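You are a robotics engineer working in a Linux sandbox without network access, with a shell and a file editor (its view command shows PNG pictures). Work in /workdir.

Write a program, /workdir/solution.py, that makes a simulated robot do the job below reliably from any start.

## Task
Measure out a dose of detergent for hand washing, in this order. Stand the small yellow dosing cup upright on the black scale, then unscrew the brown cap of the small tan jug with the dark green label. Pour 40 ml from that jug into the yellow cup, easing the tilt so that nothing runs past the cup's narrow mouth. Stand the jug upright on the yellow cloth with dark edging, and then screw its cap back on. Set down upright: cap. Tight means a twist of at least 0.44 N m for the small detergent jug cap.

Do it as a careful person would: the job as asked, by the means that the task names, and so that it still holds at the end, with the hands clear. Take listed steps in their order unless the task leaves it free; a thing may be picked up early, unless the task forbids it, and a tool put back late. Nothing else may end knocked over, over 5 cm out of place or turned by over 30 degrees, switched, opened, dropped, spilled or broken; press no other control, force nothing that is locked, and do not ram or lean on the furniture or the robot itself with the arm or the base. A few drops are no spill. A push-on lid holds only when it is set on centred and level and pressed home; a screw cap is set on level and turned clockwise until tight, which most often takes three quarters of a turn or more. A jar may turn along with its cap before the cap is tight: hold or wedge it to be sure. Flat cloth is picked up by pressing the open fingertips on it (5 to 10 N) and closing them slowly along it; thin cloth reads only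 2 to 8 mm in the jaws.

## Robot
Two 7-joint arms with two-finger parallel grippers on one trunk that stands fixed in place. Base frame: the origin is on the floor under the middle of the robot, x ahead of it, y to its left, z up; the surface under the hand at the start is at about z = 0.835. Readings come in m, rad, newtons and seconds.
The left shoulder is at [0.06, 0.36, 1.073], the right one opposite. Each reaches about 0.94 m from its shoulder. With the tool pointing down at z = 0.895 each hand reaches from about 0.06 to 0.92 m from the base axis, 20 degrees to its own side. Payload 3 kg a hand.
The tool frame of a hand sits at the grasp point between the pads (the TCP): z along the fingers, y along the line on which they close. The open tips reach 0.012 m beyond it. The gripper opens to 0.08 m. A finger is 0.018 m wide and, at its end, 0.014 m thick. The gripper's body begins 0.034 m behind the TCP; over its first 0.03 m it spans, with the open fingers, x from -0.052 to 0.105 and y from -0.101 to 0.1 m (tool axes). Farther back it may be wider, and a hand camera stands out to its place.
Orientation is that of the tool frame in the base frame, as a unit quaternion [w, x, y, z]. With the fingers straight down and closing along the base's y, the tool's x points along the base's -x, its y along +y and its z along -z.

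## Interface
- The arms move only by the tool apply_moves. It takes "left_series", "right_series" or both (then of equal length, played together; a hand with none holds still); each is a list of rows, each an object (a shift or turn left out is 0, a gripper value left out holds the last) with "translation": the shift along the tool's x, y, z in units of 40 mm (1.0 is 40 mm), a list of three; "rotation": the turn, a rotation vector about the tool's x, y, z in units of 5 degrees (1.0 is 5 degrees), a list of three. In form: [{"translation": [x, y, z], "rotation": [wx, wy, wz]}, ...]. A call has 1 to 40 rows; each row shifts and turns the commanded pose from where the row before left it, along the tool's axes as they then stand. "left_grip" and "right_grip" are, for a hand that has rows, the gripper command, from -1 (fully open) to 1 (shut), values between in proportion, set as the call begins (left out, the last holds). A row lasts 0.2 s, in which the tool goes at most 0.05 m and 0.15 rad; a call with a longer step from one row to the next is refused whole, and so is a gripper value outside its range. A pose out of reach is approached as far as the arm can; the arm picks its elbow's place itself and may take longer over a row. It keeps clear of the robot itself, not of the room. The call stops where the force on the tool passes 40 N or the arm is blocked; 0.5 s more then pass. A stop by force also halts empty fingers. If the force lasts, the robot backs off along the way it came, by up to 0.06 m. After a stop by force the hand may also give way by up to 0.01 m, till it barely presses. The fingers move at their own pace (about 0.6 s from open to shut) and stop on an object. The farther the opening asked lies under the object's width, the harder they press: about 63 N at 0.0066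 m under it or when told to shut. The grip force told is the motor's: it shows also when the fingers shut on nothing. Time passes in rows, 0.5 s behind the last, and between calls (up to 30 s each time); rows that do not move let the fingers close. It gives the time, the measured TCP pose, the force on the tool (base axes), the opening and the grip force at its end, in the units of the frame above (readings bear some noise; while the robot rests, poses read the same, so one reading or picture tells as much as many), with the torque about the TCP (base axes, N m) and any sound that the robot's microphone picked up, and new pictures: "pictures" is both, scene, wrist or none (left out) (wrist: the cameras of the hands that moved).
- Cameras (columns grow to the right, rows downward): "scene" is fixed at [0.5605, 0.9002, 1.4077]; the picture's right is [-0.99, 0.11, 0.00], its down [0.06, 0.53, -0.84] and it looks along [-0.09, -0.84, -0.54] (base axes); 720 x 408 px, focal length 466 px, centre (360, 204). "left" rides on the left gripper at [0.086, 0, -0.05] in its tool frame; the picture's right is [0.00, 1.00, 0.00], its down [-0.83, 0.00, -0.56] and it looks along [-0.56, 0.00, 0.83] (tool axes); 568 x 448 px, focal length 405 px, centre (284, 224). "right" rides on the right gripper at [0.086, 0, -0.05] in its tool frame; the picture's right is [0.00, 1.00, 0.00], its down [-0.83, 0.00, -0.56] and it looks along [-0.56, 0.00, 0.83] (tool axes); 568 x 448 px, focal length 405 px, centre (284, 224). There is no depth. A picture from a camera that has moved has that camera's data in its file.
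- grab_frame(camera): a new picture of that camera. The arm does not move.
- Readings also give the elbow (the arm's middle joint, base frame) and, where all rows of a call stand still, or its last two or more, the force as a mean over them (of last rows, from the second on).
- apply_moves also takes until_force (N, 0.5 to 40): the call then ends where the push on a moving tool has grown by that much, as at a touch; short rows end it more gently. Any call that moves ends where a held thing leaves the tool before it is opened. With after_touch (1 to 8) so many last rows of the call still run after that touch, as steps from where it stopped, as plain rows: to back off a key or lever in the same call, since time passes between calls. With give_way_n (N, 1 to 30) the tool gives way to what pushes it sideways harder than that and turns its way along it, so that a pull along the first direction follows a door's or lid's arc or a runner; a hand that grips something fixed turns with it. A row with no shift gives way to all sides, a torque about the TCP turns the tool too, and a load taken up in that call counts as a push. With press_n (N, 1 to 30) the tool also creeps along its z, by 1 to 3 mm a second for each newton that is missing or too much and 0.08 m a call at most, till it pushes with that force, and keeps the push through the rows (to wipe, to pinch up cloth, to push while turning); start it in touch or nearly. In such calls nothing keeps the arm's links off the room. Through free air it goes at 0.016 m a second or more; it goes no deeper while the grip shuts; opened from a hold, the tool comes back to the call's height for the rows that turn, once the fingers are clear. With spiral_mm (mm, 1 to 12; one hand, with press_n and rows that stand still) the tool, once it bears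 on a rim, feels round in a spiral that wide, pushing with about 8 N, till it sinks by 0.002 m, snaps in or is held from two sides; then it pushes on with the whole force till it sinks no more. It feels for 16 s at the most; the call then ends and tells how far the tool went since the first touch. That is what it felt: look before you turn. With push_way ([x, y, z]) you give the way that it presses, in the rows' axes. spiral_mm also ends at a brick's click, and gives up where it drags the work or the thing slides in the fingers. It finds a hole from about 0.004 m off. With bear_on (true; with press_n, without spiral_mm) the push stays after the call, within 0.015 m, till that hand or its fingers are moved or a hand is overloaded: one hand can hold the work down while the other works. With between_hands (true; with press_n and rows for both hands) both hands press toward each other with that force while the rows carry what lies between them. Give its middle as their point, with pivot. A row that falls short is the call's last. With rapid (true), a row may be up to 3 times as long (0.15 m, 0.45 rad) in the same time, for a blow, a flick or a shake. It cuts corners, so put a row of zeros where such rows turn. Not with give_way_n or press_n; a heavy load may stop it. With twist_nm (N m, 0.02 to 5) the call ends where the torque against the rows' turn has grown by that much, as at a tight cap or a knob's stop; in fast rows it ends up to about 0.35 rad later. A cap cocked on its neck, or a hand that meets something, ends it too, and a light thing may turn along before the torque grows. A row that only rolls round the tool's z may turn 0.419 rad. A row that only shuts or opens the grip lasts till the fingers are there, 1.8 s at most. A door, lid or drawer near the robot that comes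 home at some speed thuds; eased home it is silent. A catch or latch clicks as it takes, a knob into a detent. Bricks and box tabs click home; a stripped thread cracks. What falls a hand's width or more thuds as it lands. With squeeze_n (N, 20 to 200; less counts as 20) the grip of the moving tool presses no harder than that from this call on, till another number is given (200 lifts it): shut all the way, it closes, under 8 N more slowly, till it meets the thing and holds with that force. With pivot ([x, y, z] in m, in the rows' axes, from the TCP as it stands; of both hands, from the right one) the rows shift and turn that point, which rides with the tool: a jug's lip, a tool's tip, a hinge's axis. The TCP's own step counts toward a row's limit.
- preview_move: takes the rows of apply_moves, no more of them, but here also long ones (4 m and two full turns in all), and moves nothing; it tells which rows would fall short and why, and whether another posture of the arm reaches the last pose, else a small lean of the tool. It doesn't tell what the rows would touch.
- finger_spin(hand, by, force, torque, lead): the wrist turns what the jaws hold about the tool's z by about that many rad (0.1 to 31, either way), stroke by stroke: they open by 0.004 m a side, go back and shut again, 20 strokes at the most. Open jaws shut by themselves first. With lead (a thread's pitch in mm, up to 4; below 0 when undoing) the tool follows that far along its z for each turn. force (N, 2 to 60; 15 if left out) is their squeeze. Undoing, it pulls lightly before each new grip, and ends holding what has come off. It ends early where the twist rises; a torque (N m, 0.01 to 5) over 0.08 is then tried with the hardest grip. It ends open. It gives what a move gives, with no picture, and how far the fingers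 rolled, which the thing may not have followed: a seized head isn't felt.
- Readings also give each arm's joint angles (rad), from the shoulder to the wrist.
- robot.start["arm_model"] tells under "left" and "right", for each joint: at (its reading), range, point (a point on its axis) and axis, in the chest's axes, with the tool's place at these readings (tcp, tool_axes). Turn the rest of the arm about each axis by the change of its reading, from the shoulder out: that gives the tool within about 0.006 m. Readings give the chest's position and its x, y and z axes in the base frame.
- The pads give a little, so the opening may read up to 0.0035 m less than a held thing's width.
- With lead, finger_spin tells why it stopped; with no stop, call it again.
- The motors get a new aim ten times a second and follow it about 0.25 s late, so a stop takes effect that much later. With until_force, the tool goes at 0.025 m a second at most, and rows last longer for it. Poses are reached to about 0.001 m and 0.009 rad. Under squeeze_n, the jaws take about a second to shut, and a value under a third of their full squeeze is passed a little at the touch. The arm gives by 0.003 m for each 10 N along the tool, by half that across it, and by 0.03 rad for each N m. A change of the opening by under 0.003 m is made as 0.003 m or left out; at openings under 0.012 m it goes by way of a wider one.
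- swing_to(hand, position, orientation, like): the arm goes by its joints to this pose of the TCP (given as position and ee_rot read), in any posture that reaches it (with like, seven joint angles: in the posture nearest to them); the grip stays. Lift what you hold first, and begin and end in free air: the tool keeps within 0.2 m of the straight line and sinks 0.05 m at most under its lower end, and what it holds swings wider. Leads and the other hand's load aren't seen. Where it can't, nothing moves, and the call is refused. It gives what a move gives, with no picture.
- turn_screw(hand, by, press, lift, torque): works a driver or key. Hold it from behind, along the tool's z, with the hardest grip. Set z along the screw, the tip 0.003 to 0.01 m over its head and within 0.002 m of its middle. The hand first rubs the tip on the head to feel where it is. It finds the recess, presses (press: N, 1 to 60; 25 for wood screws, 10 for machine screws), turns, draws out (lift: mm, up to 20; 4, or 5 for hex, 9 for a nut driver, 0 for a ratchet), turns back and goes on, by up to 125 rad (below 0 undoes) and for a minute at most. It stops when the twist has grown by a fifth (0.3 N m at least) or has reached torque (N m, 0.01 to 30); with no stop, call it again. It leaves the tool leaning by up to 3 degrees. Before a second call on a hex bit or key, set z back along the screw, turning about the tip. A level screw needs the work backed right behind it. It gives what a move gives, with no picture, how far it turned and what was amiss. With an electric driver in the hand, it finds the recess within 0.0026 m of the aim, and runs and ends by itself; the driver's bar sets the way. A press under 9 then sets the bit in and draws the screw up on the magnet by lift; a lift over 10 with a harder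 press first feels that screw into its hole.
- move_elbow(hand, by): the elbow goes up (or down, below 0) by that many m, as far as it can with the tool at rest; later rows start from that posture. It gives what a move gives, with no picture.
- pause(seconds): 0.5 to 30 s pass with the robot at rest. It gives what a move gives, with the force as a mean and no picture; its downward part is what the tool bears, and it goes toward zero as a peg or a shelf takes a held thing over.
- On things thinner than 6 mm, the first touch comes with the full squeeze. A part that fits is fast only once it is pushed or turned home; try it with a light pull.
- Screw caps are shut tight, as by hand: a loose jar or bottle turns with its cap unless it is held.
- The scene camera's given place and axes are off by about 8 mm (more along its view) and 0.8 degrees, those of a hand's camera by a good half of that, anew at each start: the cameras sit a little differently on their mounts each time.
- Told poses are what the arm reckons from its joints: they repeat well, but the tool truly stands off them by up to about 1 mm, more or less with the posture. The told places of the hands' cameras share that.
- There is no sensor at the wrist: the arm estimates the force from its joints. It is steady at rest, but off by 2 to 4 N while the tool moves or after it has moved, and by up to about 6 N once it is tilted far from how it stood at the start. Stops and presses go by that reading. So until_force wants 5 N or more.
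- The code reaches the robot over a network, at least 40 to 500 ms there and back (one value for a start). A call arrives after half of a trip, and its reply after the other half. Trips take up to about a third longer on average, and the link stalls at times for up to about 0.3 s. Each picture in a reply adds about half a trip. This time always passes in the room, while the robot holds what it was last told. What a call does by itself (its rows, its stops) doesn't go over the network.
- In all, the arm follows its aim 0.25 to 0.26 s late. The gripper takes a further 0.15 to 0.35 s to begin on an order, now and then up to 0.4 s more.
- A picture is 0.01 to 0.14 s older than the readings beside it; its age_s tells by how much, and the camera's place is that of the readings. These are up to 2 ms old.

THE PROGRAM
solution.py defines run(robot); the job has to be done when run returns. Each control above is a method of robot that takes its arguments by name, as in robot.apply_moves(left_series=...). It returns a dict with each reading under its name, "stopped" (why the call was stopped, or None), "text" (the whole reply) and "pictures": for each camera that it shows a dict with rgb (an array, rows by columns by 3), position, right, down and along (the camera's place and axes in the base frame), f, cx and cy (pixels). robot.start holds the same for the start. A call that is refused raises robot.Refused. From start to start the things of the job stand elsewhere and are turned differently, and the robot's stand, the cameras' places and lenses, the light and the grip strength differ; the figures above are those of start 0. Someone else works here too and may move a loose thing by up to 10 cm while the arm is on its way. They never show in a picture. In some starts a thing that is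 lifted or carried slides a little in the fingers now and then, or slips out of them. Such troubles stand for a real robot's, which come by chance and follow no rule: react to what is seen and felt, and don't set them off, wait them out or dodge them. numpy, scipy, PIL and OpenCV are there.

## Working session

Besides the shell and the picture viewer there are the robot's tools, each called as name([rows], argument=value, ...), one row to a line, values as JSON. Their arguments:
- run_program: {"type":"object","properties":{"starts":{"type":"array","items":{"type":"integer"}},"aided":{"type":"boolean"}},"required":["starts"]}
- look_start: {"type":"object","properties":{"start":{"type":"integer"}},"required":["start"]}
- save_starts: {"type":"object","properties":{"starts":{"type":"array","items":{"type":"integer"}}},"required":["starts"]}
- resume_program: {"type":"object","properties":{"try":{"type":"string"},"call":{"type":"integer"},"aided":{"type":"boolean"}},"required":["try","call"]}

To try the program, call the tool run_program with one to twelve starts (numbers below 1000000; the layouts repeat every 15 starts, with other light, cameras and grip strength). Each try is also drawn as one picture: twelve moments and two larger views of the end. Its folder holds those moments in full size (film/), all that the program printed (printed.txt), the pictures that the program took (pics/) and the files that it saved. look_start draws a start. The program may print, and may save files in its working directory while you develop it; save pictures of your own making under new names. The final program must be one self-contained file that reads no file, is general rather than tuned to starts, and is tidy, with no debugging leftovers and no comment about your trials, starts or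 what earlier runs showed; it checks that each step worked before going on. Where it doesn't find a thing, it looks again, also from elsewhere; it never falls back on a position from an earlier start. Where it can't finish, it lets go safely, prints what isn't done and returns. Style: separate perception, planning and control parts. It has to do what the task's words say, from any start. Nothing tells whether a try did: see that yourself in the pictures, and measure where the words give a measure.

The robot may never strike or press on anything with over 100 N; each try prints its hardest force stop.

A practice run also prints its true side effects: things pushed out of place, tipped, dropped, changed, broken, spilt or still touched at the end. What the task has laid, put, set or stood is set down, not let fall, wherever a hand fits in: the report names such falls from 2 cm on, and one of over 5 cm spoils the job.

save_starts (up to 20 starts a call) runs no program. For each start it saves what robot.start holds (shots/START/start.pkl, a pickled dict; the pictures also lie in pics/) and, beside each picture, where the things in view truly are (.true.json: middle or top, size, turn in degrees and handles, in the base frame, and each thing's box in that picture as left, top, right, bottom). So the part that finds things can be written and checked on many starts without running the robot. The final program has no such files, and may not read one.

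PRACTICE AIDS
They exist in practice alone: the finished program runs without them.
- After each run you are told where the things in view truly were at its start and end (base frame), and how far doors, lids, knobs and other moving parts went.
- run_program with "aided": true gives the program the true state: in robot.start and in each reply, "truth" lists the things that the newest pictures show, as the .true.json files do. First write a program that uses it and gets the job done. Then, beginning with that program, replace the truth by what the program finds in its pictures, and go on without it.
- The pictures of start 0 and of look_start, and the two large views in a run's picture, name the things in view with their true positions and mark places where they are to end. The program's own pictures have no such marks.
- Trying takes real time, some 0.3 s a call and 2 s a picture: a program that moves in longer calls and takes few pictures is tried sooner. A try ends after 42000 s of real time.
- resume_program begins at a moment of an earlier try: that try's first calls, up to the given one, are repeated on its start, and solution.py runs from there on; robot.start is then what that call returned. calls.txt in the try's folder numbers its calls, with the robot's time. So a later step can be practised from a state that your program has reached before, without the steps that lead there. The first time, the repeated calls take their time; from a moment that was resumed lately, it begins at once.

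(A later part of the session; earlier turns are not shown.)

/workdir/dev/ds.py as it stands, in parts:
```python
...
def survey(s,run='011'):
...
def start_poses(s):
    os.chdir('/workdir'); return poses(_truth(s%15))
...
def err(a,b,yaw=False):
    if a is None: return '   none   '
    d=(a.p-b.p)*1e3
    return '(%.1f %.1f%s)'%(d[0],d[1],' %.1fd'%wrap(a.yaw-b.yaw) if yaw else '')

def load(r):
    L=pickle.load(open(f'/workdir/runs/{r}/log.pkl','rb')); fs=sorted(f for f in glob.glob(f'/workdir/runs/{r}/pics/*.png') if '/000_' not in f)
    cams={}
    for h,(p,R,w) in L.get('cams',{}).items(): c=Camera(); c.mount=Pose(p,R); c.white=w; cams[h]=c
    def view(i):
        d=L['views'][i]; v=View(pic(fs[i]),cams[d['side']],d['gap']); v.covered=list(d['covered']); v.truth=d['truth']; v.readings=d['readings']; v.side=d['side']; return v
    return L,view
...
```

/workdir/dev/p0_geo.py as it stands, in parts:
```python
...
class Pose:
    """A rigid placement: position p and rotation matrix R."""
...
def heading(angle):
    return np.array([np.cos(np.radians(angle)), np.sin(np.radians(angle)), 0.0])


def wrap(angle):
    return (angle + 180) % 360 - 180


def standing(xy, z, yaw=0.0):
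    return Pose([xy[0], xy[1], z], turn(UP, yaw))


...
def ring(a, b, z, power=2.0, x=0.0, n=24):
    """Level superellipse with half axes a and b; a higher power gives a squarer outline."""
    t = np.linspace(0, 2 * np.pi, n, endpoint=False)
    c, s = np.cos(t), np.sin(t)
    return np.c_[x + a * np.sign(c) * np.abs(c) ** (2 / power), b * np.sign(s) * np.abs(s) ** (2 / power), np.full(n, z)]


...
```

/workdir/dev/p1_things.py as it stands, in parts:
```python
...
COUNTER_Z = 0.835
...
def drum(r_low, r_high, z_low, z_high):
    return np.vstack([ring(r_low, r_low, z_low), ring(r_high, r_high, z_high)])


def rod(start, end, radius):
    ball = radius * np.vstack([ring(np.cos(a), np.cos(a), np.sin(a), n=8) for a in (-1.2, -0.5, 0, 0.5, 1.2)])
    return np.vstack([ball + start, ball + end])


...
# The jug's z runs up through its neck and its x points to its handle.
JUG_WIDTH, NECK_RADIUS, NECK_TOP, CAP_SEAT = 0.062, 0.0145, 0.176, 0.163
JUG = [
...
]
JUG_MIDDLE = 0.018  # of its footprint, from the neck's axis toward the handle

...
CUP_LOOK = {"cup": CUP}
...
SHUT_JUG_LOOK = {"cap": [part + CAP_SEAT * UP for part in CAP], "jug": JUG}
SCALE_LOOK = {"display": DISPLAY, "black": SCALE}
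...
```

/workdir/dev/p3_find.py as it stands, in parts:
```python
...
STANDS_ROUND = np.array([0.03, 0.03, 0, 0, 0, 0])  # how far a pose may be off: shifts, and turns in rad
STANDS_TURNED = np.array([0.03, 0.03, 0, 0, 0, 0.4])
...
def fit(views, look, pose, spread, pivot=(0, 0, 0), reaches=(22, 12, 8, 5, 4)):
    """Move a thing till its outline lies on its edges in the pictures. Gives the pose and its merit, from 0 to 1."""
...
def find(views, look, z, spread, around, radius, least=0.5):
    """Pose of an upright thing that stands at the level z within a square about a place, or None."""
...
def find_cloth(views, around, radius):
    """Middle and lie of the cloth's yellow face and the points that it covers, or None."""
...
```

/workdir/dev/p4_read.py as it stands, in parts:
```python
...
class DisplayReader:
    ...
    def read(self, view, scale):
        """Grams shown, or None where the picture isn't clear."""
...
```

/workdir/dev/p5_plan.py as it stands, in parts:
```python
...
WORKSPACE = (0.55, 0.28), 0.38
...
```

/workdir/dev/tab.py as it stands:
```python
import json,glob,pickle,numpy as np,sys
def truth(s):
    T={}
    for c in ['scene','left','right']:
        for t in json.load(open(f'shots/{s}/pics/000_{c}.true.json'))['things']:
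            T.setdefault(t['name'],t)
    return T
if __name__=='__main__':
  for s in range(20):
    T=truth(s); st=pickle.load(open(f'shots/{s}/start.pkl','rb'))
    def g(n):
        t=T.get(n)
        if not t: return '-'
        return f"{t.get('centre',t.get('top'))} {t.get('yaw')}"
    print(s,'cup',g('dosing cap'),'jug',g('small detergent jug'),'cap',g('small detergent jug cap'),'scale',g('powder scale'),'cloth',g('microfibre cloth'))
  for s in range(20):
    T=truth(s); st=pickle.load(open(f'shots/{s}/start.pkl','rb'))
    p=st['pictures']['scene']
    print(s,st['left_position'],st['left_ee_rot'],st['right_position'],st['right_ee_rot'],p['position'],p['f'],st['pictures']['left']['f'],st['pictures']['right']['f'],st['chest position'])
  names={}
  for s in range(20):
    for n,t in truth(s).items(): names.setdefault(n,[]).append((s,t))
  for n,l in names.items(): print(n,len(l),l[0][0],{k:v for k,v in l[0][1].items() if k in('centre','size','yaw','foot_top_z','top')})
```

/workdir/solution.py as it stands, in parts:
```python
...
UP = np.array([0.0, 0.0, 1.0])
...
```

```bash
cd /workdir/dev; cat hook.py ds.py t1.py mock.py build.sh lg.py; ls ../runs
```

```text
# ---- dev hook
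import pickle as _pk, traceback as _tb
_LOG=dict(views=[],events=[],calls=[]); _T={}; _SUBST=@SUBST@
def _note(r):
    if isinstance(r.get('truth'),list):
        return {t['name']:t for t in r['truth'] if t['name'] in('dosing cap','small detergent jug','small detergent jug cap','powder scale','microfibre cloth')}
    return {}
class _Rob:
    def __init__(s,r): s._r=r; s.start=r.start; s.Refused=r.Refused; s.n=0
    def __getattr__(s,name):
        def f(**k):
            r=getattr(s._r,name)(**k); s.n+=1
            s.truth=_note(r); _T.update(s.truth)
            _LOG['calls'].append((s.n,name,{a:(len(b) if a.endswith('series') else b) for a,b in k.items()},{a:b for a,b in r.items() if a not in('pictures','truth','text')}))
            odd={a:b for a,b in r.items() if 'sound' in a or 'hear' in a}
            if odd or (r.get('stopped') and 'until_force' not in k): print('  call',s.n,name,r.get('t'),r.get('stopped'),odd)
            return r
        return f
_look=Arm.look
def _lookh(self):
    v=_look(self); v.id=len(_LOG['views']); v.truth=self.robot.truth
    _LOG['views'].append(dict(side=self.side,gap=v.gap,truth=v.truth,call=self.robot.n,step=[f.name for f in _tb.extract_stack() if f.name not in('<module>','<listcomp>','_lookh','run')][-4:],readings={a:b for a,b in self.readings.items() if a not in('pictures','truth','text')},covered=v.covered))
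    return v
Arm.look=_lookh
def _name(look): return [n for n in('CUP_LOOK','CAP_LOOK','OPEN_JUG_LOOK','SHUT_JUG_LOOK','SCALE_LOOK') if globals()[n] is look][0]
def _true(name,views):
    T={}
    for v in views: T.update(v.truth)
    t=T.get({'CUP_LOOK':'dosing cap','CAP_LOOK':'small detergent jug cap','SCALE_LOOK':'powder scale'}.get(name,'small detergent jug'))
    if t is None: return None,0
    if 'JUG' in name: return standing(np.array(t['centre'])-0.018*heading(t['yaw']),t['foot_top_z'][0],t['yaw']),t['tilt']
    if 'SCALE' in name: return standing(t['centre'],COUNTER_Z,t['yaw']+90)@Pose([-0.085,0,0]),0
    return standing(t['centre'],t['foot_top_z'][0]),t['tilt']
def _wrap(fn,kind):
    def g(views,look,*a,**k):
        r=fn(views,look,*a,**k); name=_name(look); t,tilt=_true(name,views)
        _LOG['events'].append((kind,name,[v.id for v in views],[(x.p,x.R) if isinstance(x,Pose) else x for x in a],r and (r.p,r.R)))
        if t is None:
            if _T: print(' ',kind,name,[v.id for v in views][-1],'no truth',r and r.p.round(3))
            return r
        mid=0.088*UP*('JUG' in name)
        e=None if r is None else (r(mid)-t(mid))*1e3; ey=0 if r is None or name[:3] in('CUP','CAP') else wrap(r.yaw-t.yaw)
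        bad=r is None or np.hypot(*e[:2])>5 or abs(ey)>10
        if bad or np.hypot(*e[:2])>2.5 or abs(ey)>4 or tilt: print(' ','BAD' if bad else '',kind,name,'v',[v.id for v in views][-1],None if r is None else (e.round(1).tolist(),round(float(ey),1),'lean',round(float(r.lean),1)),'true',t.p.round(3),round(t.yaw),tilt)
        if bad and _SUBST and tilt<6:
            if kind=='confirm' and np.linalg.norm((t.p-a[0].p)[:2])>0.02: return None
            if kind=='find' and abs(t.p[2]-a[0])>0.008: return None
            return t
        return r
    return g
find=_wrap(find,'find'); confirm=_wrap(confirm,'confirm')
_cal=Camera.calibrate
def _calh(self,views):
    r=_cal(self,views); _LOG.setdefault('cams',{})[_LOG['views'][views[0].id]['side']]=(self.mount.p,self.mount.R,self.white); return r
Camera.calibrate=_calh
_run=run
def run(robot):
    try: _run(_Rob(robot))
    finally: _pk.dump(_LOG,open('log.pkl','wb'))
import sys,glob,pickle,json,time,os
sys.path.insert(0,'/workdir/dev')
for f in sorted(glob.glob('/workdir/dev/p[0-9]_*.py')): exec(compile(open(f).read(),f,'exec'))
from tab import truth as _truth
def pic(f):
    c=json.load(open(f[:-4]+'.json')); c['rgb']=cv2.imread(f)[...,::-1].copy(); return c
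def survey(s,run='011'):
    out={}
    for h in('left','right'):
        cam=Camera(); vs=[View(pic(f),cam,0.08) for f in sorted(glob.glob(f'/workdir/runs/{run}_start{s}/pics/*_{h}.png'))]
        cf=f'/tmp/cal_{run}_{s}_{h}.pkl'
        if os.path.exists(cf): p,R,cam.white=pickle.load(open(cf,'rb')); cam.mount=Pose(p,R)
        else: cam.calibrate(vs); pickle.dump((cam.mount.p,cam.mount.R,cam.white),open(cf,'wb'))
        out[h]=vs
    return out
def poses(T):
    o={}
    if 'dosing cap' in T: o['cup']=standing(T['dosing cap']['centre'],T['dosing cap']['foot_top_z'][0])
    if 'small detergent jug' in T:
        j=T['small detergent jug']; o['jug']=standing(np.array(j['centre'])-0.018*heading(j['yaw']),j['foot_top_z'][0],j['yaw'])
    if 'small detergent jug cap' in T: c=T['small detergent jug cap']; o['cap']=standing(c['centre'],c['foot_top_z'][0])
    if 'powder scale' in T: o['scale']=standing(T['powder scale']['centre'],COUNTER_Z,T['powder scale']['yaw']+90)@Pose([-0.085,0,0])
    if 'microfibre cloth' in T: o['cloth']=standing(T['microfibre cloth']['centre'],COUNTER_Z)
    return o
def start_poses(s):
    os.chdir('/workdir'); return poses(_truth(s%15))
def draw(v,items,z=2,crop=True,pad=15):
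    im=cv2.resize(v.rgb,None,fx=z,fy=z,interpolation=cv2.INTER_CUBIC); allp=[]
    for shape,pose,col in items:
        o=[(q+0.5)*z-0.5 for q in v.outlines(shape,pose)]; allp+=o
        m=paint(o,im.shape[:2]); im[(m-cv2.erode(m,np.ones((3,3))))>0]=col
    if crop:
        P=np.vstack(allp); lo=np.maximum(P.min(0)-pad*z,0).astype(int); hi=np.maximum(P.max(0)+pad*z,lo+5).astype(int); im=im[lo[1]:hi[1],lo[0]:hi[0]]
    return im
def sheet(ims,out='/workdir/view/a.png',W=1900):
    rows=[];cur=[];w=0
    for i in ims:
        if i.size==0: continue
        if i.ndim==2: i=np.dstack([i]*3)
        if w+i.shape[1]>W and cur: rows.append(cur);cur=[];w=0
        cur.append(i[:,:W]);w+=i.shape[1]+2
    rows.append(cur); M=np.zeros((sum(max(i.shape[0] for i in r)+2 for r in rows),W,3),np.uint8);y=0
    for r in rows:
        x=0
        for i in r: M[y:y+i.shape[0],x:x+i.shape[1]]=i;x+=i.shape[1]+2
        y+=max(i.shape[0] for i in r)+2
    cv2.imwrite(out,M[...,::-1])

def err(a,b,yaw=False):
    if a is None: return '   none   '
    d=(a.p-b.p)*1e3
    return '(%.1f %.1f%s)'%(d[0],d[1],' %.1fd'%wrap(a.yaw-b.yaw) if yaw else '')

def load(r):
    L=pickle.load(open(f'/workdir/runs/{r}/log.pkl','rb')); fs=sorted(f for f in glob.glob(f'/workdir/runs/{r}/pics/*.png') if '/000_' not in f)
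    cams={}
    for h,(p,R,w) in L.get('cams',{}).items(): c=Camera(); c.mount=Pose(p,R); c.white=w; cams[h]=c
    def view(i):
        d=L['views'][i]; v=View(pic(fs[i]),cams[d['side']],d['gap']); v.covered=list(d['covered']); v.truth=d['truth']; v.readings=d['readings']; v.side=d['side']; return v
    return L,view
def tool(readings,h): return Pose(readings[h+'_position'],Rotation.from_quat(np.roll(readings[h+'_ee_rot'],-1)).as_matrix())
exec(open('/workdir/dev/ds.py').read())
def dbg(v,look,pose,z=1.5):
    im=cv2.resize(v.rgb,None,fx=z,fy=z,interpolation=cv2.INTER_CUBIC); P=[]
    for colour,points,normals in outline_points(v,look,pose):
        px=v.project(pose(points)); off,sharp=nearest_edges(v,colour,px,normals,4)
        for p,o,s in zip(px,off,sharp): cv2.circle(im,tuple(np.round((p+.5)*z-.5).astype(int)),1,(0,255,0) if s and abs(o)<3 else (255,0,0),-1)
        P.append(px)
    P=np.vstack(P)*z; lo=np.maximum(P.min(0)-25,0).astype(int); hi=(P.max(0)+25).astype(int)
    like=np.max([v.likeness(c) for c in look],axis=0); l=cv2.resize(((like+1)*127).astype(np.uint8),None,fx=z,fy=z)
    return [im[lo[1]:hi[1],lo[0]:hi[0]],l[lo[1]:hi[1],lo[0]:hi[0]]]
if __name__=='__main__':
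  ims=[]
  for r in('014_start2','014_start4','014_start3','014_start1'):
    L,view=load(r)
    for kind,name,ids,a,res in L['events']:
        if kind=='confirm' and res is None:
            vs=[view(i) for i in ids]; p,sh=fit(vs,globals()[name],Pose(*a[0]),a[1]); print(r,name,ids,round(sh,2),(p.p-a[0][0]).round(4),round(p.lean,1),round(p.gap(Pose(*a[0]))[0],4))
            if r!='014_start4': ims+=dbg(vs[-1],globals()[name],p,1.0)
  sheet(ims)
# offline logic/reach check with a kinematic stand-in for the robot
import sys
import kin as K
exec(open('/workdir/dev/ds.py').read())
class Refused(Exception): pass
class Mock:
    Refused=Refused
    def __init__(s,n,verbose=False):
        s.o=start_poses(n); s.o['cap']=s.o['jug'].raised(CAP_SEAT); s.capon=True; s.verbose=verbose
        st=pickle.load(open(f'/workdir/shots/{n}/start.pkl','rb'))
        s.k={h:K.Arm(h) for h in('left','right')}; s.q={h:np.array(st[h+'_joint angles']) for h in s.k}
        s.P={h:Pose(st[h+'_position'],Rotation.from_quat(np.roll(st[h+'_ee_rot'],-1)).as_matrix()) for h in s.k}
        for h in s.k: s.q[h],_=s.k[h].ik(s.P[h].p,s.P[h].R,s.q[h])
        s.gap={h:0.08 for h in s.k}; s.held={h:None for h in s.k}; s.t=0; s.n=0; s.ml=0; s.onset=76; s.minmargin={h:9 for h in s.k}; s.hook=None; s.minhand=9
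        s.start=s.reply(None)
    def reply(s,stopped,**k):
        r={'t':round(s.t,1),'stopped':stopped,'text':'',**k}
        for h in s.k:
            r[h+'_position']=s.P[h].p.copy(); r[h+'_ee_rot']=np.roll(Rotation.from_matrix(s.P[h].R).as_quat(),1); r[h+'_finger_gap']=s.gap[h]; r[h+'_joint angles']=s.q[h].copy()
            r[h+'_contact_force']=r[h+'_mean force']=r[h+'_torque']=np.zeros(3)
        return r
    def support(s,p):
        if on_scale(p,s.o['scale']): return COUNTER_Z+SCALE_HEIGHT
        return COUNTER_Z+0.01*(np.linalg.norm((p.p-s.o['cloth'].p)[:2])<0.06)
    def tick(s,dt):
        s.t+=dt
        if not s.capon and s.o['jug'].lean>30:
            ex=s.o['jug'].lean-s.onset-s.ml/14
            if ex>0: s.ml+=dt*ex*7
    def carry(s,h):
        if s.held[h]:
            n,rel=s.held[h]; s.o[n]=s.P[h]@rel
            if s.capon and n=='jug': s.o['cap']=s.o['jug']@Pose(CAP_SEAT*UP)
    def step(s,h,P,q):
        pref=np.array([q[0],0.2,0,1.6,0,1.4,-0.785])
        return s.k[h].ik(P.p,P.R,q,it=25,pref=pref,k=0.04)
    def preview_move(s,**k):
        h='left' if 'left_series' in k else 'right'; P,q=s.P[h],s.q[h]
        for r in k[h+'_series']:
            P=P@Pose(np.array(r.get('translation',[0,0,0]))*0.04,exp_rot(np.radians(r.get('rotation',[0,0,0]))*5)); q,e=s.step(h,P,q)
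        return {h+' hand would fall short':e>2e-3}
    def setgrip(s,h,g):
        if g>0.9 and not s.held[h]:
            P=s.P[h]; s.gap[h]=0.0
            for n,pt,w,tol in(('cup',CUP_GRIP_Z*UP,.0543,.02),('cap',CAP_GRIP_Z*UP,.0296,.012),('jug',SIDE_GRIP.p,.0608,.025),('jug',.17*UP,.029,.01)):
                if np.linalg.norm(s.o[n](pt)-P.p)<tol:
                    if n=='cap' and s.capon and not s.held['left' if h=='right' else 'right']: n='jug'
                    s.gap[h]=w; s.held[h]=(n,P.inv()@s.o[n]); break
        elif g<0.9:
            s.gap[h]=0.04*(1-g)
            if s.held[h]:
                n=s.held[h][0]; s.held[h]=None
                if not(n=='cap' and s.capon):
                    p=s.o[n]; z=s.support(p)
                    if p.p[2]-z>0.01: print('   MOCK dropped',n,round(p.p[2]-z,3))
                    s.o[n]=standing(p.p,z,p.yaw)
                    if s.capon: s.o['cap']=s.o['jug']@Pose(CAP_SEAT*UP)
    def apply_moves(s,**k):
        s.n+=1
        if s.hook: s.hook(s)
        stopped=None
        for h in s.k:
            rows=k.get(h+'_series')
            if not rows: continue
            if len(rows)>40: raise Refused('rows')
            if h+'_grip' in k: s.setgrip(h,k[h+'_grip'])
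            P=s.P[h]
            for r in rows:
                tr,ro=np.array(r.get('translation',[0,0,0]))*0.04,np.radians(r.get('rotation',[0,0,0]))*5
                if np.linalg.norm(tr)>0.0501 or np.linalg.norm(ro)>0.1501: print('   MOCK long row'); raise Refused('long row')
                P=P@Pose(tr,exp_rot(ro)); s.q[h],e=s.step(h,P,s.q[h]); s.minmargin[h]=min(s.minmargin[h],s.k[h].margin(s.q[h]))
                s.P[h]=P if e<2e-3 else Pose(*s.k[h].fk(s.q[h])[:2]); s.carry(h); s.tick(0.2)
                a,b=(s.P[x](HAND_POINTS[::7]) for x in s.k); d=cKDTree(a).query(b)[0].min()
                if d<0.02 and d<s.minhand: print('   MOCK hands near',round(d,3),where())
                s.minhand=min(s.minhand,d)
                if s.held[h] and not(s.held[h][0]=='cap' and s.capon):
                    n=s.held[h][0]; p=s.o[n]; z=s.support(p)
                    if n=='cap' and np.linalg.norm((p.p-s.o['jug'](CAP_SEAT*UP))[:2])<0.01 and p.p[2]>0.9: z=s.o['jug'].p[2]+CAP_SEAT+0.0034
                    if p.p[2]<z-0.0005 and p.lean<15 and (P.R@tr)[2]<0:
                        if 'until_force' not in k: print('   MOCK rammed',n,where())
                        s.P[h]=s.P[h].raised(z-p.p[2]); s.carry(h); stopped='force'; break
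            if e>2e-3: print('   MOCK short',h,round(e,3),P.p.round(2),s.q[h].round(1),where())
        s.tick(0.7)
        return s.reply(stopped)
    def move_elbow(s,**k): return s.reply(None)
    def pause(s,seconds): s.tick(seconds); return s.reply(None)
    def finger_spin(s,hand,by,**k):
        s.tick(15)
        if by<0:
            s.capon=False; s.P[hand]=s.P[hand].raised(0.0034)@Pose(R=exp_rot((-3.3-s.q[hand][6])*UP)); s.q[hand][6]=-3.3; s.o['cap']=s.o['cap'].raised(0.0034); s.held[hand]=('cap',s.P[hand].inv()@s.o['cap'])
            return s.reply('it has come off its thread and is still held',**{'fingers rolled':-7.2})
        s.capon=True; s.held[hand]=None; s.gap[hand]=0.038; s.o['cap']=s.o['jug']@Pose(CAP_SEAT*UP); s.P[hand]=s.P[hand].raised(-0.003)
        return s.reply('the twist at the wrist rose to the torque asked for',**{'fingers rolled':5.4})
    def grab_frame(s,camera):
        s.tick(0.5); C=s.P[camera]@CAMERA_ON_TOOL
        return {'pictures':{camera:dict(rgb=np.zeros((448,568,3),np.uint8),f=405,cx=284,cy=224,position=C.p,right=C.R[:,0],down=C.R[:,1],along=C.R[:,2])}}
import traceback
def where(): return [f'{f.name}:{f.lineno}' for f in traceback.extract_stack() if f.filename.endswith('p7_job.py') or f.filename.endswith('p6_ctl.py') and f.lineno>125][-2:]
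def true(look):
    n={id(CUP_LOOK):'cup',id(CAP_LOOK):'cap',id(OPEN_JUG_LOOK):'jug',id(SHUT_JUG_LOOK):'jug',id(SCALE_LOOK):'scale'}[id(look)]
    return n,M.o[n]
def seen(views,look):
    n,t=true(look); pts=t(np.vstack([p for sh in look.values() for p in sh]))
    return max(v.shows(pts).mean() for v in views)
def find(views,look,z,spread,around,radius,**k):
    n,t=true(look)
    return t if seen(views,look)>0.3 and abs(t.p[2]-z)<0.008 and np.abs(t.p[:2]-np.array(around)[:2]).max()<radius and t.lean<10 else None
def confirm(views,look,pose,spread,*a,**k):
    n,t=true(look); sh=seen(views,look)
    if sh<0.45 and t.gap(pose)[0]<0.015: print('   MOCK little seen',n,round(sh,2),where())
    return t if t.gap(pose)[0]<0.015 else None
def fit(views,look,pose,*a,**k): return true(look)[1],0.8
def find_cloth(views,around,radius):
    c=M.o['cloth']; return standing(c.p+[-.009,.013,0],COUNTER_Z+.01), c(block([-.07,-.04,.01],[.07,.06,.01]))
Camera.calibrate=lambda s,v:True
DisplayReader.__init__=lambda s:None
def _read(s,view,scale):
    s.score=0.95
    return int(round(16+M.ml*1.02)) if view.shows(scale(DISPLAY[0])).all() else None
DisplayReader.read=_read
if __name__=='__main__':
    _p=print
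    for n in map(int,sys.argv[1:]):
        M=Mock(n); _p('== start',n)
        print=lambda *a:None if a and a[0] in('pour','back','done','in hand','cap at','spin','final') else _p(*a)
        run(M)
        _p('   end t',round(M.t),'calls',M.n,'ml',round(M.ml,1),'capon',M.capon,'margins',{h:round(v,2) for h,v in M.minmargin.items()},'hands',round(M.minhand,3),'jug-cloth',(M.o['jug'].p-M.o['cloth'].p).round(3))
#!/bin/bash
# build.sh [subst|log|final]
cd /workdir; cat dev/p[0-9]_*.py > solution.py
case $1 in subst) sed 's/@SUBST@/True/' dev/hook.py >> solution.py;; log) sed 's/@SUBST@/False/' dev/hook.py >> solution.py;; esac
python3 -c "import solution" && wc -l solution.py
# lg.py run_dir [from] [to] : calls of a try
import pickle,sys,numpy as np
L=pickle.load(open(f'/workdir/runs/{sys.argv[1]}/log.pkl','rb')); a=int(sys.argv[2]) if len(sys.argv)>2 else 0; b=int(sys.argv[3]) if len(sys.argv)>3 else 9999
for n,name,args,r in L['calls']:
    if not a<=n<=b: continue
    h='left' if 'left_series' in args or args.get('hand')=='left' or args.get('camera')=='left' else 'right'
    if name=='grab_frame': print(n,'pic',h,[i for i,v in enumerate(L['views']) if v['call']==n]); continue
    if name=='preview_move': print(n,name,{k:v for k,v in r.items() if 'short' in k}); continue
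    print(n,name[:5],{k.replace('left_','L').replace('right_','R').replace('series',''):v for k,v in args.items()},'t',r.get('t'),r.get(h+'_position'),'F',r.get(h+'_contact_force'),'gap',r.get(h+'_finger_gap'),str(r.get('stopped') or '')[:70],r.get('heard',''))
002_start7
003_start2
004_start5
005_start5
006_start5
007_start5
008_start5
009_start5
010_start5
011_start0
011_start11
011_start13
011_start15
011_start4
011_start8
012_start0
012_start1
012_start11
012_start13
012_start2
012_start4
013_start0
013_start13
013_start2
013_start4
014_start1
014_start11
014_start13
014_start2
014_start3
014_start4
```

```bash
cd /workdir/dev; python3 - <<'E'
s=open('p1_things.py').read()
a=s.index("JUG_WIDTH, NECK_RADIUS"); b=s.index("JUG_MIDDLE =")
s=s[:a]+'''JUG_WIDTH, NECK_RADIUS, NECK_TOP, CAP_SEAT = 0.0612, 0.0136, 0.176, 0.163
JUG = [
    np.vstack([ring(0.0365, 0.0265, 0, 4), ring(0.0395, 0.0306, 0.005, 4), ring(0.0395, 0.0306, 0.128, 4),
               ring(0.0364, 0.0271, 0.138, 3.3), ring(0.0289, 0.021, 0.15, 2.4), ring(0.0156, 0.0156, 0.16)]),
    drum(NECK_RADIUS, NECK_RADIUS, 0.155, NECK_TOP),
    np.vstack([ring(a, b, z, 3, 0.054) for a, b, z in ((0.0185, 0.0242, 0.001), (0.0205, 0.0262, 0.008), (0.0205, 0.0262, 0.048), (0.0155, 0.0212, 0.056))]),
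    rod([0.068, 0, 0.05], [0.066, 0, 0.123], 0.007),
    rod([0.066, 0, 0.123], [0.0556, 0, 0.137], 0.007),
    rod([0.0556, 0, 0.137], [0.034, 0, 0.137], 0.007),
]
'''+s[b:]
open('p1_things.py','w').write(s)
E
cat > ev1.py <<'E'
exec(open('/workdir/dev/ds.py').read())
def true(name,views):
    T={}
    for v in views: T.update(v.truth)
    t=T.get({'CUP_LOOK':'dosing cap','CAP_LOOK':'small detergent jug cap','SCALE_LOOK':'powder scale'}.get(name,'small detergent jug'))
    if t is None: return None,0
    if 'JUG' in name: return standing(np.array(t['centre'])-0.018*heading(t['yaw']),t['foot_top_z'][0],t['yaw']),t['tilt']
    if 'SCALE' in name: return standing(t['centre'],COUNTER_Z,t['yaw']+90)@Pose([-0.085,0,0]),0
    return standing(t['centre'],t['foot_top_z'][0]),t['tilt']
if __name__=='__main__':
  for r in sys.argv[1:]:
    L,view=load(r); print('==',r)
    for kind,name,ids,a,res in L['events']:
        vs=[view(i) for i in ids]; t,tilt=true(name,vs); t0=time.time()
        if kind=='confirm': p,m=fit(vs,globals()[name],Pose(*a[0]),a[1])
        else:
            p=find(vs,globals()[name],*a); m=fit(vs,globals()[name],p,a[1],reaches=(4,))[1] if p else 0
        mid=0.088*UP*('JUG' in name)
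        print(' ',kind[:4],name[:8].ljust(8),str(ids[-1]).rjust(2),L['views'][ids[-1]]['step'][-1][:10].ljust(10),'m %.2f'%m, p and t and ((p(mid)-t(mid))*1e3).round(1), p and t and 'UP' not in name and 'CAP' not in name and round(wrap(p.yaw-t.yaw),1), 'lean',p and round(p.lean,1),tilt,'%.1fs'%(time.time()-t0))
E
python3 ev1.py 014_start2 014_start13 014_start3
```

```text
== 014_start2
  find SCALE_LO  8 look_from  m 0.76 [-0.6  0.3  0. ] 0.1 lean 0.0 0 0.6s
  find SHUT_JUG  8 look_from  m 0.85 [-0.2  0.6  0. ] 0.7 lean 0.0 0 2.0s
  find CUP_LOOK  8 look_from  m 0.87 [0.  0.8 0. ] False lean 0.0 0 0.3s
  conf CUP_LOOK  9 close_in   m 0.94 [ 0.5 -0.7  0. ] False lean 0.0 0 0.0s
  conf CUP_LOOK 10 close_in   m 0.94 [-0.2 -0.6  0. ] False lean 0.0 0 0.0s
  conf SCALE_LO 11 look_from  m 0.94 [ 0.  -0.1  0. ] 0.0 lean 0.0 0 0.0s
  conf CUP_LOOK 11 look_from  m 0.98 [-0.   0.2  0. ] False lean 0.0 0 0.0s
  conf SHUT_JUG 12 close_in   m 0.85 [-0.3  0.   0. ] 0.5 lean 0.0 0 0.1s
  conf SHUT_JUG 13 close_in   m 0.87 [-0.2  0.   0. ] -0.1 lean 0.0 0 0.1s
  conf SHUT_JUG 14 close_in   m 0.95 [-0.2 -0.6  0. ] -0.8 lean 0.0 0 0.1s
  conf SHUT_JUG 16 look_from  m 0.83 [1.3 0.3 1.5] 0.3 lean 0.7 0 0.2s
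  conf OPEN_JUG 17 unscrew    m 0.78 [ 1.2 -0.2  2.3] -0.8 lean 1.8 1 0.1s
  conf CAP_LOOK 18 pour       m 0.96 [0.9 0.8 0. ] False lean 0.0 0 0.0s
  conf CUP_LOOK 19 watch      m 0.96 [0.1 4.4 0. ] False lean 0.0 0 0.0s
  conf CAP_LOOK 76 close_in   m 0.98 [0.8 0.5 0. ] False lean 0.0 0 0.0s
  conf CAP_LOOK 77 close_in   m 0.95 [0.7 0.5 0. ] False lean 0.0 0 0.0s
  conf OPEN_JUG 79 look_past_ m 0.76 [5.3 2.  3.2] -4.8 lean 3.3 3 0.1s
  conf OPEN_JUG 81 look_past_ m 0.72 [ 1.9 -0.   1.6] 0.1 lean 3.4 3 0.1s
== 014_start13
  find SCALE_LO  8 look_from  m 0.73 [0.2 2.7 0. ] 0.2 lean 0.0 0 0.5s
  find SHUT_JUG  8 look_from  m 0.86 [0.5 1.5 0. ] 0.7 lean 0.0 0 1.2s
  find CUP_LOOK  8 look_from  m 0.84 [0.6 1.8 0. ] False lean 0.0 0 0.3s
  conf CUP_LOOK  9 close_in   m 0.95 [0.2 0.7 0. ] False lean 0.0 0 0.0s
  conf CUP_LOOK 10 close_in   m 0.93 [0.3 0.5 0. ] False lean 0.0 0 0.0s
  conf SCALE_LO 11 look_from  m 0.76 [0.1 1.8 0. ] 0.2 lean 0.0 0 0.0s
  conf CUP_LOOK 11 look_from  m 0.99 [0.3 2.  0. ] False lean 0.0 0 0.0s
  conf SHUT_JUG 12 close_in   m 0.95 [0.5 2.3 0. ] 0.3 lean 0.0 0 0.1s
  conf SHUT_JUG 13 close_in   m 0.96 [0.5 2.4 0. ] 0.3 lean 0.0 0 0.1s
  conf SHUT_JUG 14 close_in   m 0.96 [-0.2  1.   0. ] -0.1 lean 0.0 0 0.1s
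  conf SHUT_JUG 16 look_from  m 0.86 [1.1 1.1 1.3] -0.4 lean 0.4 0 0.2s
  conf OPEN_JUG 17 unscrew    m 0.80 [0.9 0.9 1.7] -1.4 lean 1.1 0 0.1s
  conf CAP_LOOK 18 pour       m 0.99 [0.7 0.7 0. ] False lean 0.0 0 0.0s
  conf CUP_LOOK 19 watch      m 0.95 [0.5 0.9 0. ] False lean 0.0 0 0.0s
  conf CAP_LOOK 86 close_in   m 0.98 [0.5 0.5 0. ] False lean 0.0 0 0.0s
  conf CAP_LOOK 87 close_in   m 0.99 [0.8 0.6 0. ] False lean 0.0 0 0.0s
  conf OPEN_JUG 89 look_past_ m 0.70 [3.  1.  4.4] -3.5 lean 4.1 4 0.1s
  conf OPEN_JUG 91 look_past_ m 0.70 [1.5 1.  1.3] -0.6 lean 3.5 4 0.1s
== 014_start3
  find SCALE_LO  8 look_from  m 0.68 [ 0.  -0.8  0. ] 0.1 lean 0.0 0 0.5s
  find SHUT_JUG  8 look_from  m 0.81 [ 0.1 -1.1  0. ] -0.6 lean 0.0 0 1.3s
  find CUP_LOOK  8 look_from  m 0.80 [ 0.8 -0.8  0. ] False lean 0.0 0 0.3s
  conf CUP_LOOK  9 close_in   m 0.87 [ 0.5 -0.6  0. ] False lean 0.0 0 0.0s
  conf CUP_LOOK 10 close_in   m 0.94 [ 0.8 -0.9  0. ] False lean 0.0 0 0.0s
  conf SCALE_LO 11 look_from  m 0.91 [-0.1 -1.4  0. ] 0.0 lean 0.0 0 0.0s
  conf CUP_LOOK 11 look_from  m 0.97 [ 0.5 -0.9  0. ] False lean 0.0 0 0.0s
  conf SHUT_JUG 12 close_in   m 0.84 [-0.1 -0.4  0. ] -0.5 lean 0.0 0 0.1s
  conf SHUT_JUG 13 close_in   m 0.86 [-0.1 -0.8  0. ] -1.0 lean 0.0 0 0.1s
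  conf SHUT_JUG 14 close_in   m 0.94 [-0.  -1.4  0. ] 0.3 lean 0.0 0 0.1s
  conf SHUT_JUG 16 look_from  m 0.85 [ 0.5 -1.   1. ] -0.1 lean 0.2 0 0.2s
  conf OPEN_JUG 17 unscrew    m 0.78 [ 0.7 -1.   2.4] -1.0 lean 1.3 1 0.1s
  conf CAP_LOOK 18 pour       m 0.99 [ 0.7 -1.   0. ] False lean 0.0 0 0.0s
  conf CUP_LOOK 19 watch      m 0.93 [ 0.4 -0.9  0. ] False lean 0.0 0 0.0s
  conf CAP_LOOK 39 close_in   m 0.98 [ 0.7 -1.2  0. ] False lean 0.0 0 0.0s
  conf CAP_LOOK 40 close_in   m 0.99 [ 0.8 -1.3  0. ] False lean 0.0 0 0.0s
  conf OPEN_JUG 42 look_past_ m 0.64 [ 2.8  0.9 10.1] -7.7 lean 2.5 2 0.1s
  conf OPEN_JUG 44 look_past_ m 0.65 [ 0.8 -0.6  0.8] 0.3 lean 2.1 2 0.1s
```

```bash
cd /workdir/dev; python3 ev1.py 014_start1 014_start4 014_start11 013_start0 013_start4 2>&1 | cut -c1-90; cat > ev2.py <<'E'
exec(open('/workdir/dev/ds.py').read())
for run,ss in (('011',(0,4,8,11,13,15)),):
  for s in ss:
    V=survey(s,run); vs=V['left']+V['right']; T=start_poses(s); o=[]
    for n,look,sp in(('scale',SCALE_LOOK,STANDS_TURNED),('jug',SHUT_JUG_LOOK,STANDS_TURNED),('cup',CUP_LOOK,STANDS_ROUND)):
        p=find(vs,look,COUNTER_Z,sp,*WORKSPACE); o.append(n+err(p,T[n],n!='cup')+(' %.2f'%fit(vs,look,p,sp,reaches=(4,))[1] if p else ''))
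    c=find_cloth(vs,*WORKSPACE); print(s,len(vs),*o,'cloth',err(c and c[0],T['cloth']))
E
python3 ev2.py
```

```text
== 014_start1
  find SCALE_LO  8 look_from  m 0.76 [-1.3 -0.7  0. ] 0.0 lean 0.0 0 0.6s
  find SHUT_JUG  8 look_from  m 0.85 [-0.9 -0.6  0. ] -0.0 lean 0.0 0 1.6s
  find CUP_LOOK  8 look_from  m 0.64 [-1.  -0.6  0. ] False lean 0.0 0 0.3s
  conf CUP_LOOK  9 close_in   m 0.96 [-1.2 -1.1  0. ] False lean 0.0 0 0.0s
  conf CUP_LOOK 10 close_in   m 0.71 [-1.5 -0.2  0. ] False lean 0.0 0 0.0s
  conf SCALE_LO 11 look_from  m 0.94 [-1.1 -1.   0. ] -0.1 lean 0.0 0 0.0s
  conf CUP_LOOK 11 look_from  m 0.99 [-0.3 -1.5  0. ] False lean 0.0 0 0.0s
  conf SHUT_JUG 12 close_in   m 0.86 [-0.8 -0.6  0. ] -0.2 lean 0.0 0 0.1s
  conf SHUT_JUG 13 close_in   m 0.81 [-0.5 -1.1  0. ] -0.7 lean 0.0 0 0.1s
  conf SHUT_JUG 14 close_in   m 0.97 [-1.9 -0.6  0. ] 0.6 lean 0.0 0 0.1s
  conf SHUT_JUG 16 look_from  m 0.85 [-0.7  0.3  0.5] 0.1 lean 1.0 1 0.2s
== 014_start4
  find SCALE_LO  8 look_from  m 0.77 [ 0.1 -0.8  0. ] 0.1 lean 0.0 0 0.6s
  find SHUT_JUG  8 look_from  m 0.64 [-0.4  1.   0. ] -1.2 lean 0.0 0 1.1s
  find CUP_LOOK  8 look_from  m 0.70 [ 0.1 -0.3  0. ] False lean 0.0 0 0.3s
  conf CUP_LOOK  9 close_in   m 0.95 [ 0.5 -1.4  0. ] False lean 0.0 0 0.0s
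  conf CUP_LOOK 10 close_in   m 0.74 [ 0.8 -1.5  0. ] False lean 0.0 0 0.0s
  conf SCALE_LO 11 look_from  m 0.95 [ 0.6 -1.   0. ] 0.0 lean 0.0 0 0.0s
  conf CUP_LOOK 11 look_from  m 0.99 [ 1.4 -1.1  0. ] False lean 0.0 0 0.0s
  conf SHUT_JUG 12 close_in   m 0.93 [ 0.1 -2.2  0. ] -0.7 lean 0.0 0 0.1s
  conf SHUT_JUG 13 close_in   m 0.81 [ 0.2 -2.5  0. ] -0.8 lean 0.0 0 0.1s
  conf SHUT_JUG 14 close_in   m 0.97 [-0.1 -1.   0. ] 0.7 lean 0.0 0 0.1s
  conf SHUT_JUG 16 look_from  m 0.81 [-1.3  2.3  1.2] -0.2 lean 0.8 0 0.2s
  conf OPEN_JUG 17 unscrew    m 0.76 [-0.1  1.5  1.8] -1.2 lean 1.6 1 0.1s
  conf CAP_LOOK 18 pour       m 0.98 [-0.6  1.1  0. ] False lean 0.0 0 0.0s
  conf CUP_LOOK 19 watch      m 0.93 [-1.8 -0.4  0. ] False lean 0.0 0 0.0s
  conf CAP_LOOK 40 close_in   m 0.96 [-0.8  1.3  0. ] False lean 0.0 0 0.0s
  conf CAP_LOOK 41 close_in   m 0.95 [-0.6  0.8  0. ] False lean 0.0 0 0.0s
  conf OPEN_JUG 43 look_past_ m 0.66 [5.3 4.  2.9] -8.6 lean 2.2 2 0.1s
  conf OPEN_JUG 45 look_past_ m 0.70 [-1.   2.   1.1] -0.2 lean 1.6 2 0.1s
== 014_start11
  find SCALE_LO  8 look_from  m 0.67 [-1.5 -0.5  0. ] 0.4 lean 0.0 0 0.6s
  find SHUT_JUG  8 look_from  m 0.79 [-0.4  1.3  0. ] -0.0 lean 0.0 0 1.9s
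  find CUP_LOOK  8 look_from  m 0.88 [-0.8  0.6  0. ] False lean 0.0 0 0.3s
  conf CUP_LOOK  9 close_in   m 0.92 [-0.7 -0.8  0. ] False lean 0.0 0 0.0s
  conf CUP_LOOK 10 close_in   m 0.95 [-1.1 -0.5  0. ] False lean 0.0 0 0.0s
  conf SCALE_LO 11 look_from  m 0.75 [-1.1 -1.1  0. ] -0.1 lean 0.0 0 0.0s
  conf CUP_LOOK 11 look_from  m 0.99 [-1.3 -0.5  0. ] False lean 0.0 0 0.0s
  conf SHUT_JUG 12 close_in   m 0.81 [-1.1 -0.9  0. ] -0.4 lean 0.0 0 0.1s
  conf SHUT_JUG 13 close_in   m 0.78 [-1.3 -0.9  0. ] -0.3 lean 0.0 0 0.1s
== 013_start0
  find SCALE_LO  8 look_from  m 0.68 [1.5 1.8 0. ] -0.1 lean 0.0 0 0.5s
  find SHUT_JUG  8 look_from  m 0.86 [ 1.7 -0.1  0. ] -0.9 lean 0.0 0 1.4s
  find CUP_LOOK  8 look_from  m 0.89 [1.8 1.5 0. ] False lean 0.0 0 0.4s
  conf CUP_LOOK  9 close_in   m 0.93 [2.1 0.1 0. ] False lean 0.0 0 0.0s
  conf CUP_LOOK 10 close_in   m 0.96 [2.  0.1 0. ] False lean 0.0 0 0.0s
  conf SCALE_LO 11 look_from  m 0.81 [1.6 1.4 0. ] 0.0 lean 0.0 0 0.0s
  conf CUP_LOOK 11 look_from  m 0.99 [2.1 1.1 0. ] False lean 0.0 0 0.0s
  conf SHUT_JUG 12 close_in   m 0.96 [0.6 0.8 0. ] -0.4 lean 0.0 0 0.1s
  conf SHUT_JUG 13 close_in   m 0.92 [2.  0.5 0. ] 0.0 lean 0.0 0 0.1s
  conf SHUT_JUG 14 close_in   m 0.95 [1.2 0.2 0. ] 0.2 lean 0.0 0 0.1s
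  conf SHUT_JUG 16 look_from  m 0.84 [0.6 1.2 0.8] -0.7 lean 0.2 0 0.2s
  conf OPEN_JUG 17 unscrew    m 0.79 [0.1 0.4 1.7] -1.4 lean 1.1 0 0.1s
== 013_start4
  find SCALE_LO  8 look_from  m 0.68 [ 0.  -0.1  0. ] 0.1 lean 0.0 0 0.6s
  find SHUT_JUG  8 look_from  m 0.74 [-0.2  0.8  0. ] -0.9 lean 0.0 0 1.2s
  find CUP_LOOK  8 look_from  m 0.72 [-0.2  0.9  0. ] False lean 0.0 0 0.3s
  conf CUP_LOOK  9 close_in   m 0.95 [ 0.8 -1.4  0. ] False lean 0.0 0 0.0s
  conf CUP_LOOK 10 close_in   m 0.73 [ 1.  -1.5  0. ] False lean 0.0 0 0.0s
  conf SCALE_LO 11 look_from  m 0.96 [ 0.9 -0.7  0. ] -0.0 lean 0.0 0 0.0s
  conf CUP_LOOK 11 look_from  m 0.98 [ 1.2 -1.3  0. ] False lean 0.0 0 0.0s
  conf SHUT_JUG 12 close_in   m 0.88 [ 0.8 -2.4  0. ] -0.3 lean 0.0 0 0.1s
  conf SHUT_JUG 13 close_in   m 0.80 [ 0.2 -2.9  0. ] -0.7 lean 0.0 0 0.1s
  conf SHUT_JUG 14 close_in   m 0.97 [-0.3 -2.1  0. ] -0.2 lean 0.0 0 0.1s
  conf SHUT_JUG 16 look_from  m 0.84 [-1.4  1.3  0.9] 0.1 lean 0.8 0 0.2s
  conf OPEN_JUG 17 unscrew    m 0.73 [0.8 1.  1.3] -1.2 lean 1.7 1 0.1s
  conf CAP_LOOK 18 pour       m 0.96 [-0.9  0.9  0. ] False lean 0.0 0 0.0s
0 11 scale(0.9 0.6 -0.1d) 0.72 jug(0.7 0.6 -0.3d) 0.81 cup(1.3 1.0) 0.91 cloth (-8.1 13.4)
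4 11 scale(0.6 -1.7 0.0d) 0.72 jug(0.0 0.5 -0.3d) 0.70 cup(0.8 -0.9) 0.74 cloth (-9.0 12.0)
8 11 scale(-0.1 -0.2 0.0d) 0.72 jug(-0.1 -1.0 -0.8d) 0.85 cup(0.3 -0.7) 0.86 cloth (-8.6 14.0)
11 11 scale(-1.1 -0.7 0.2d) 0.69 jug(-0.5 -0.4 -0.3d) 0.85 cup(-0.5 0.0) 0.86 cloth (-10.0 11.2)
13 11 scale(-0.4 2.1 0.2d) 0.72 jug(0.3 1.4 0.5d) 0.89 cup(0.4 1.5) 0.89 cloth (-9.0 15.1)
15 11 scale(0.6 0.6 0.0d) 0.74 jug(1.6 0.7 -0.1d) 0.85 cup(1.2 1.1) 0.92 cloth (-9.7 14.0)
```

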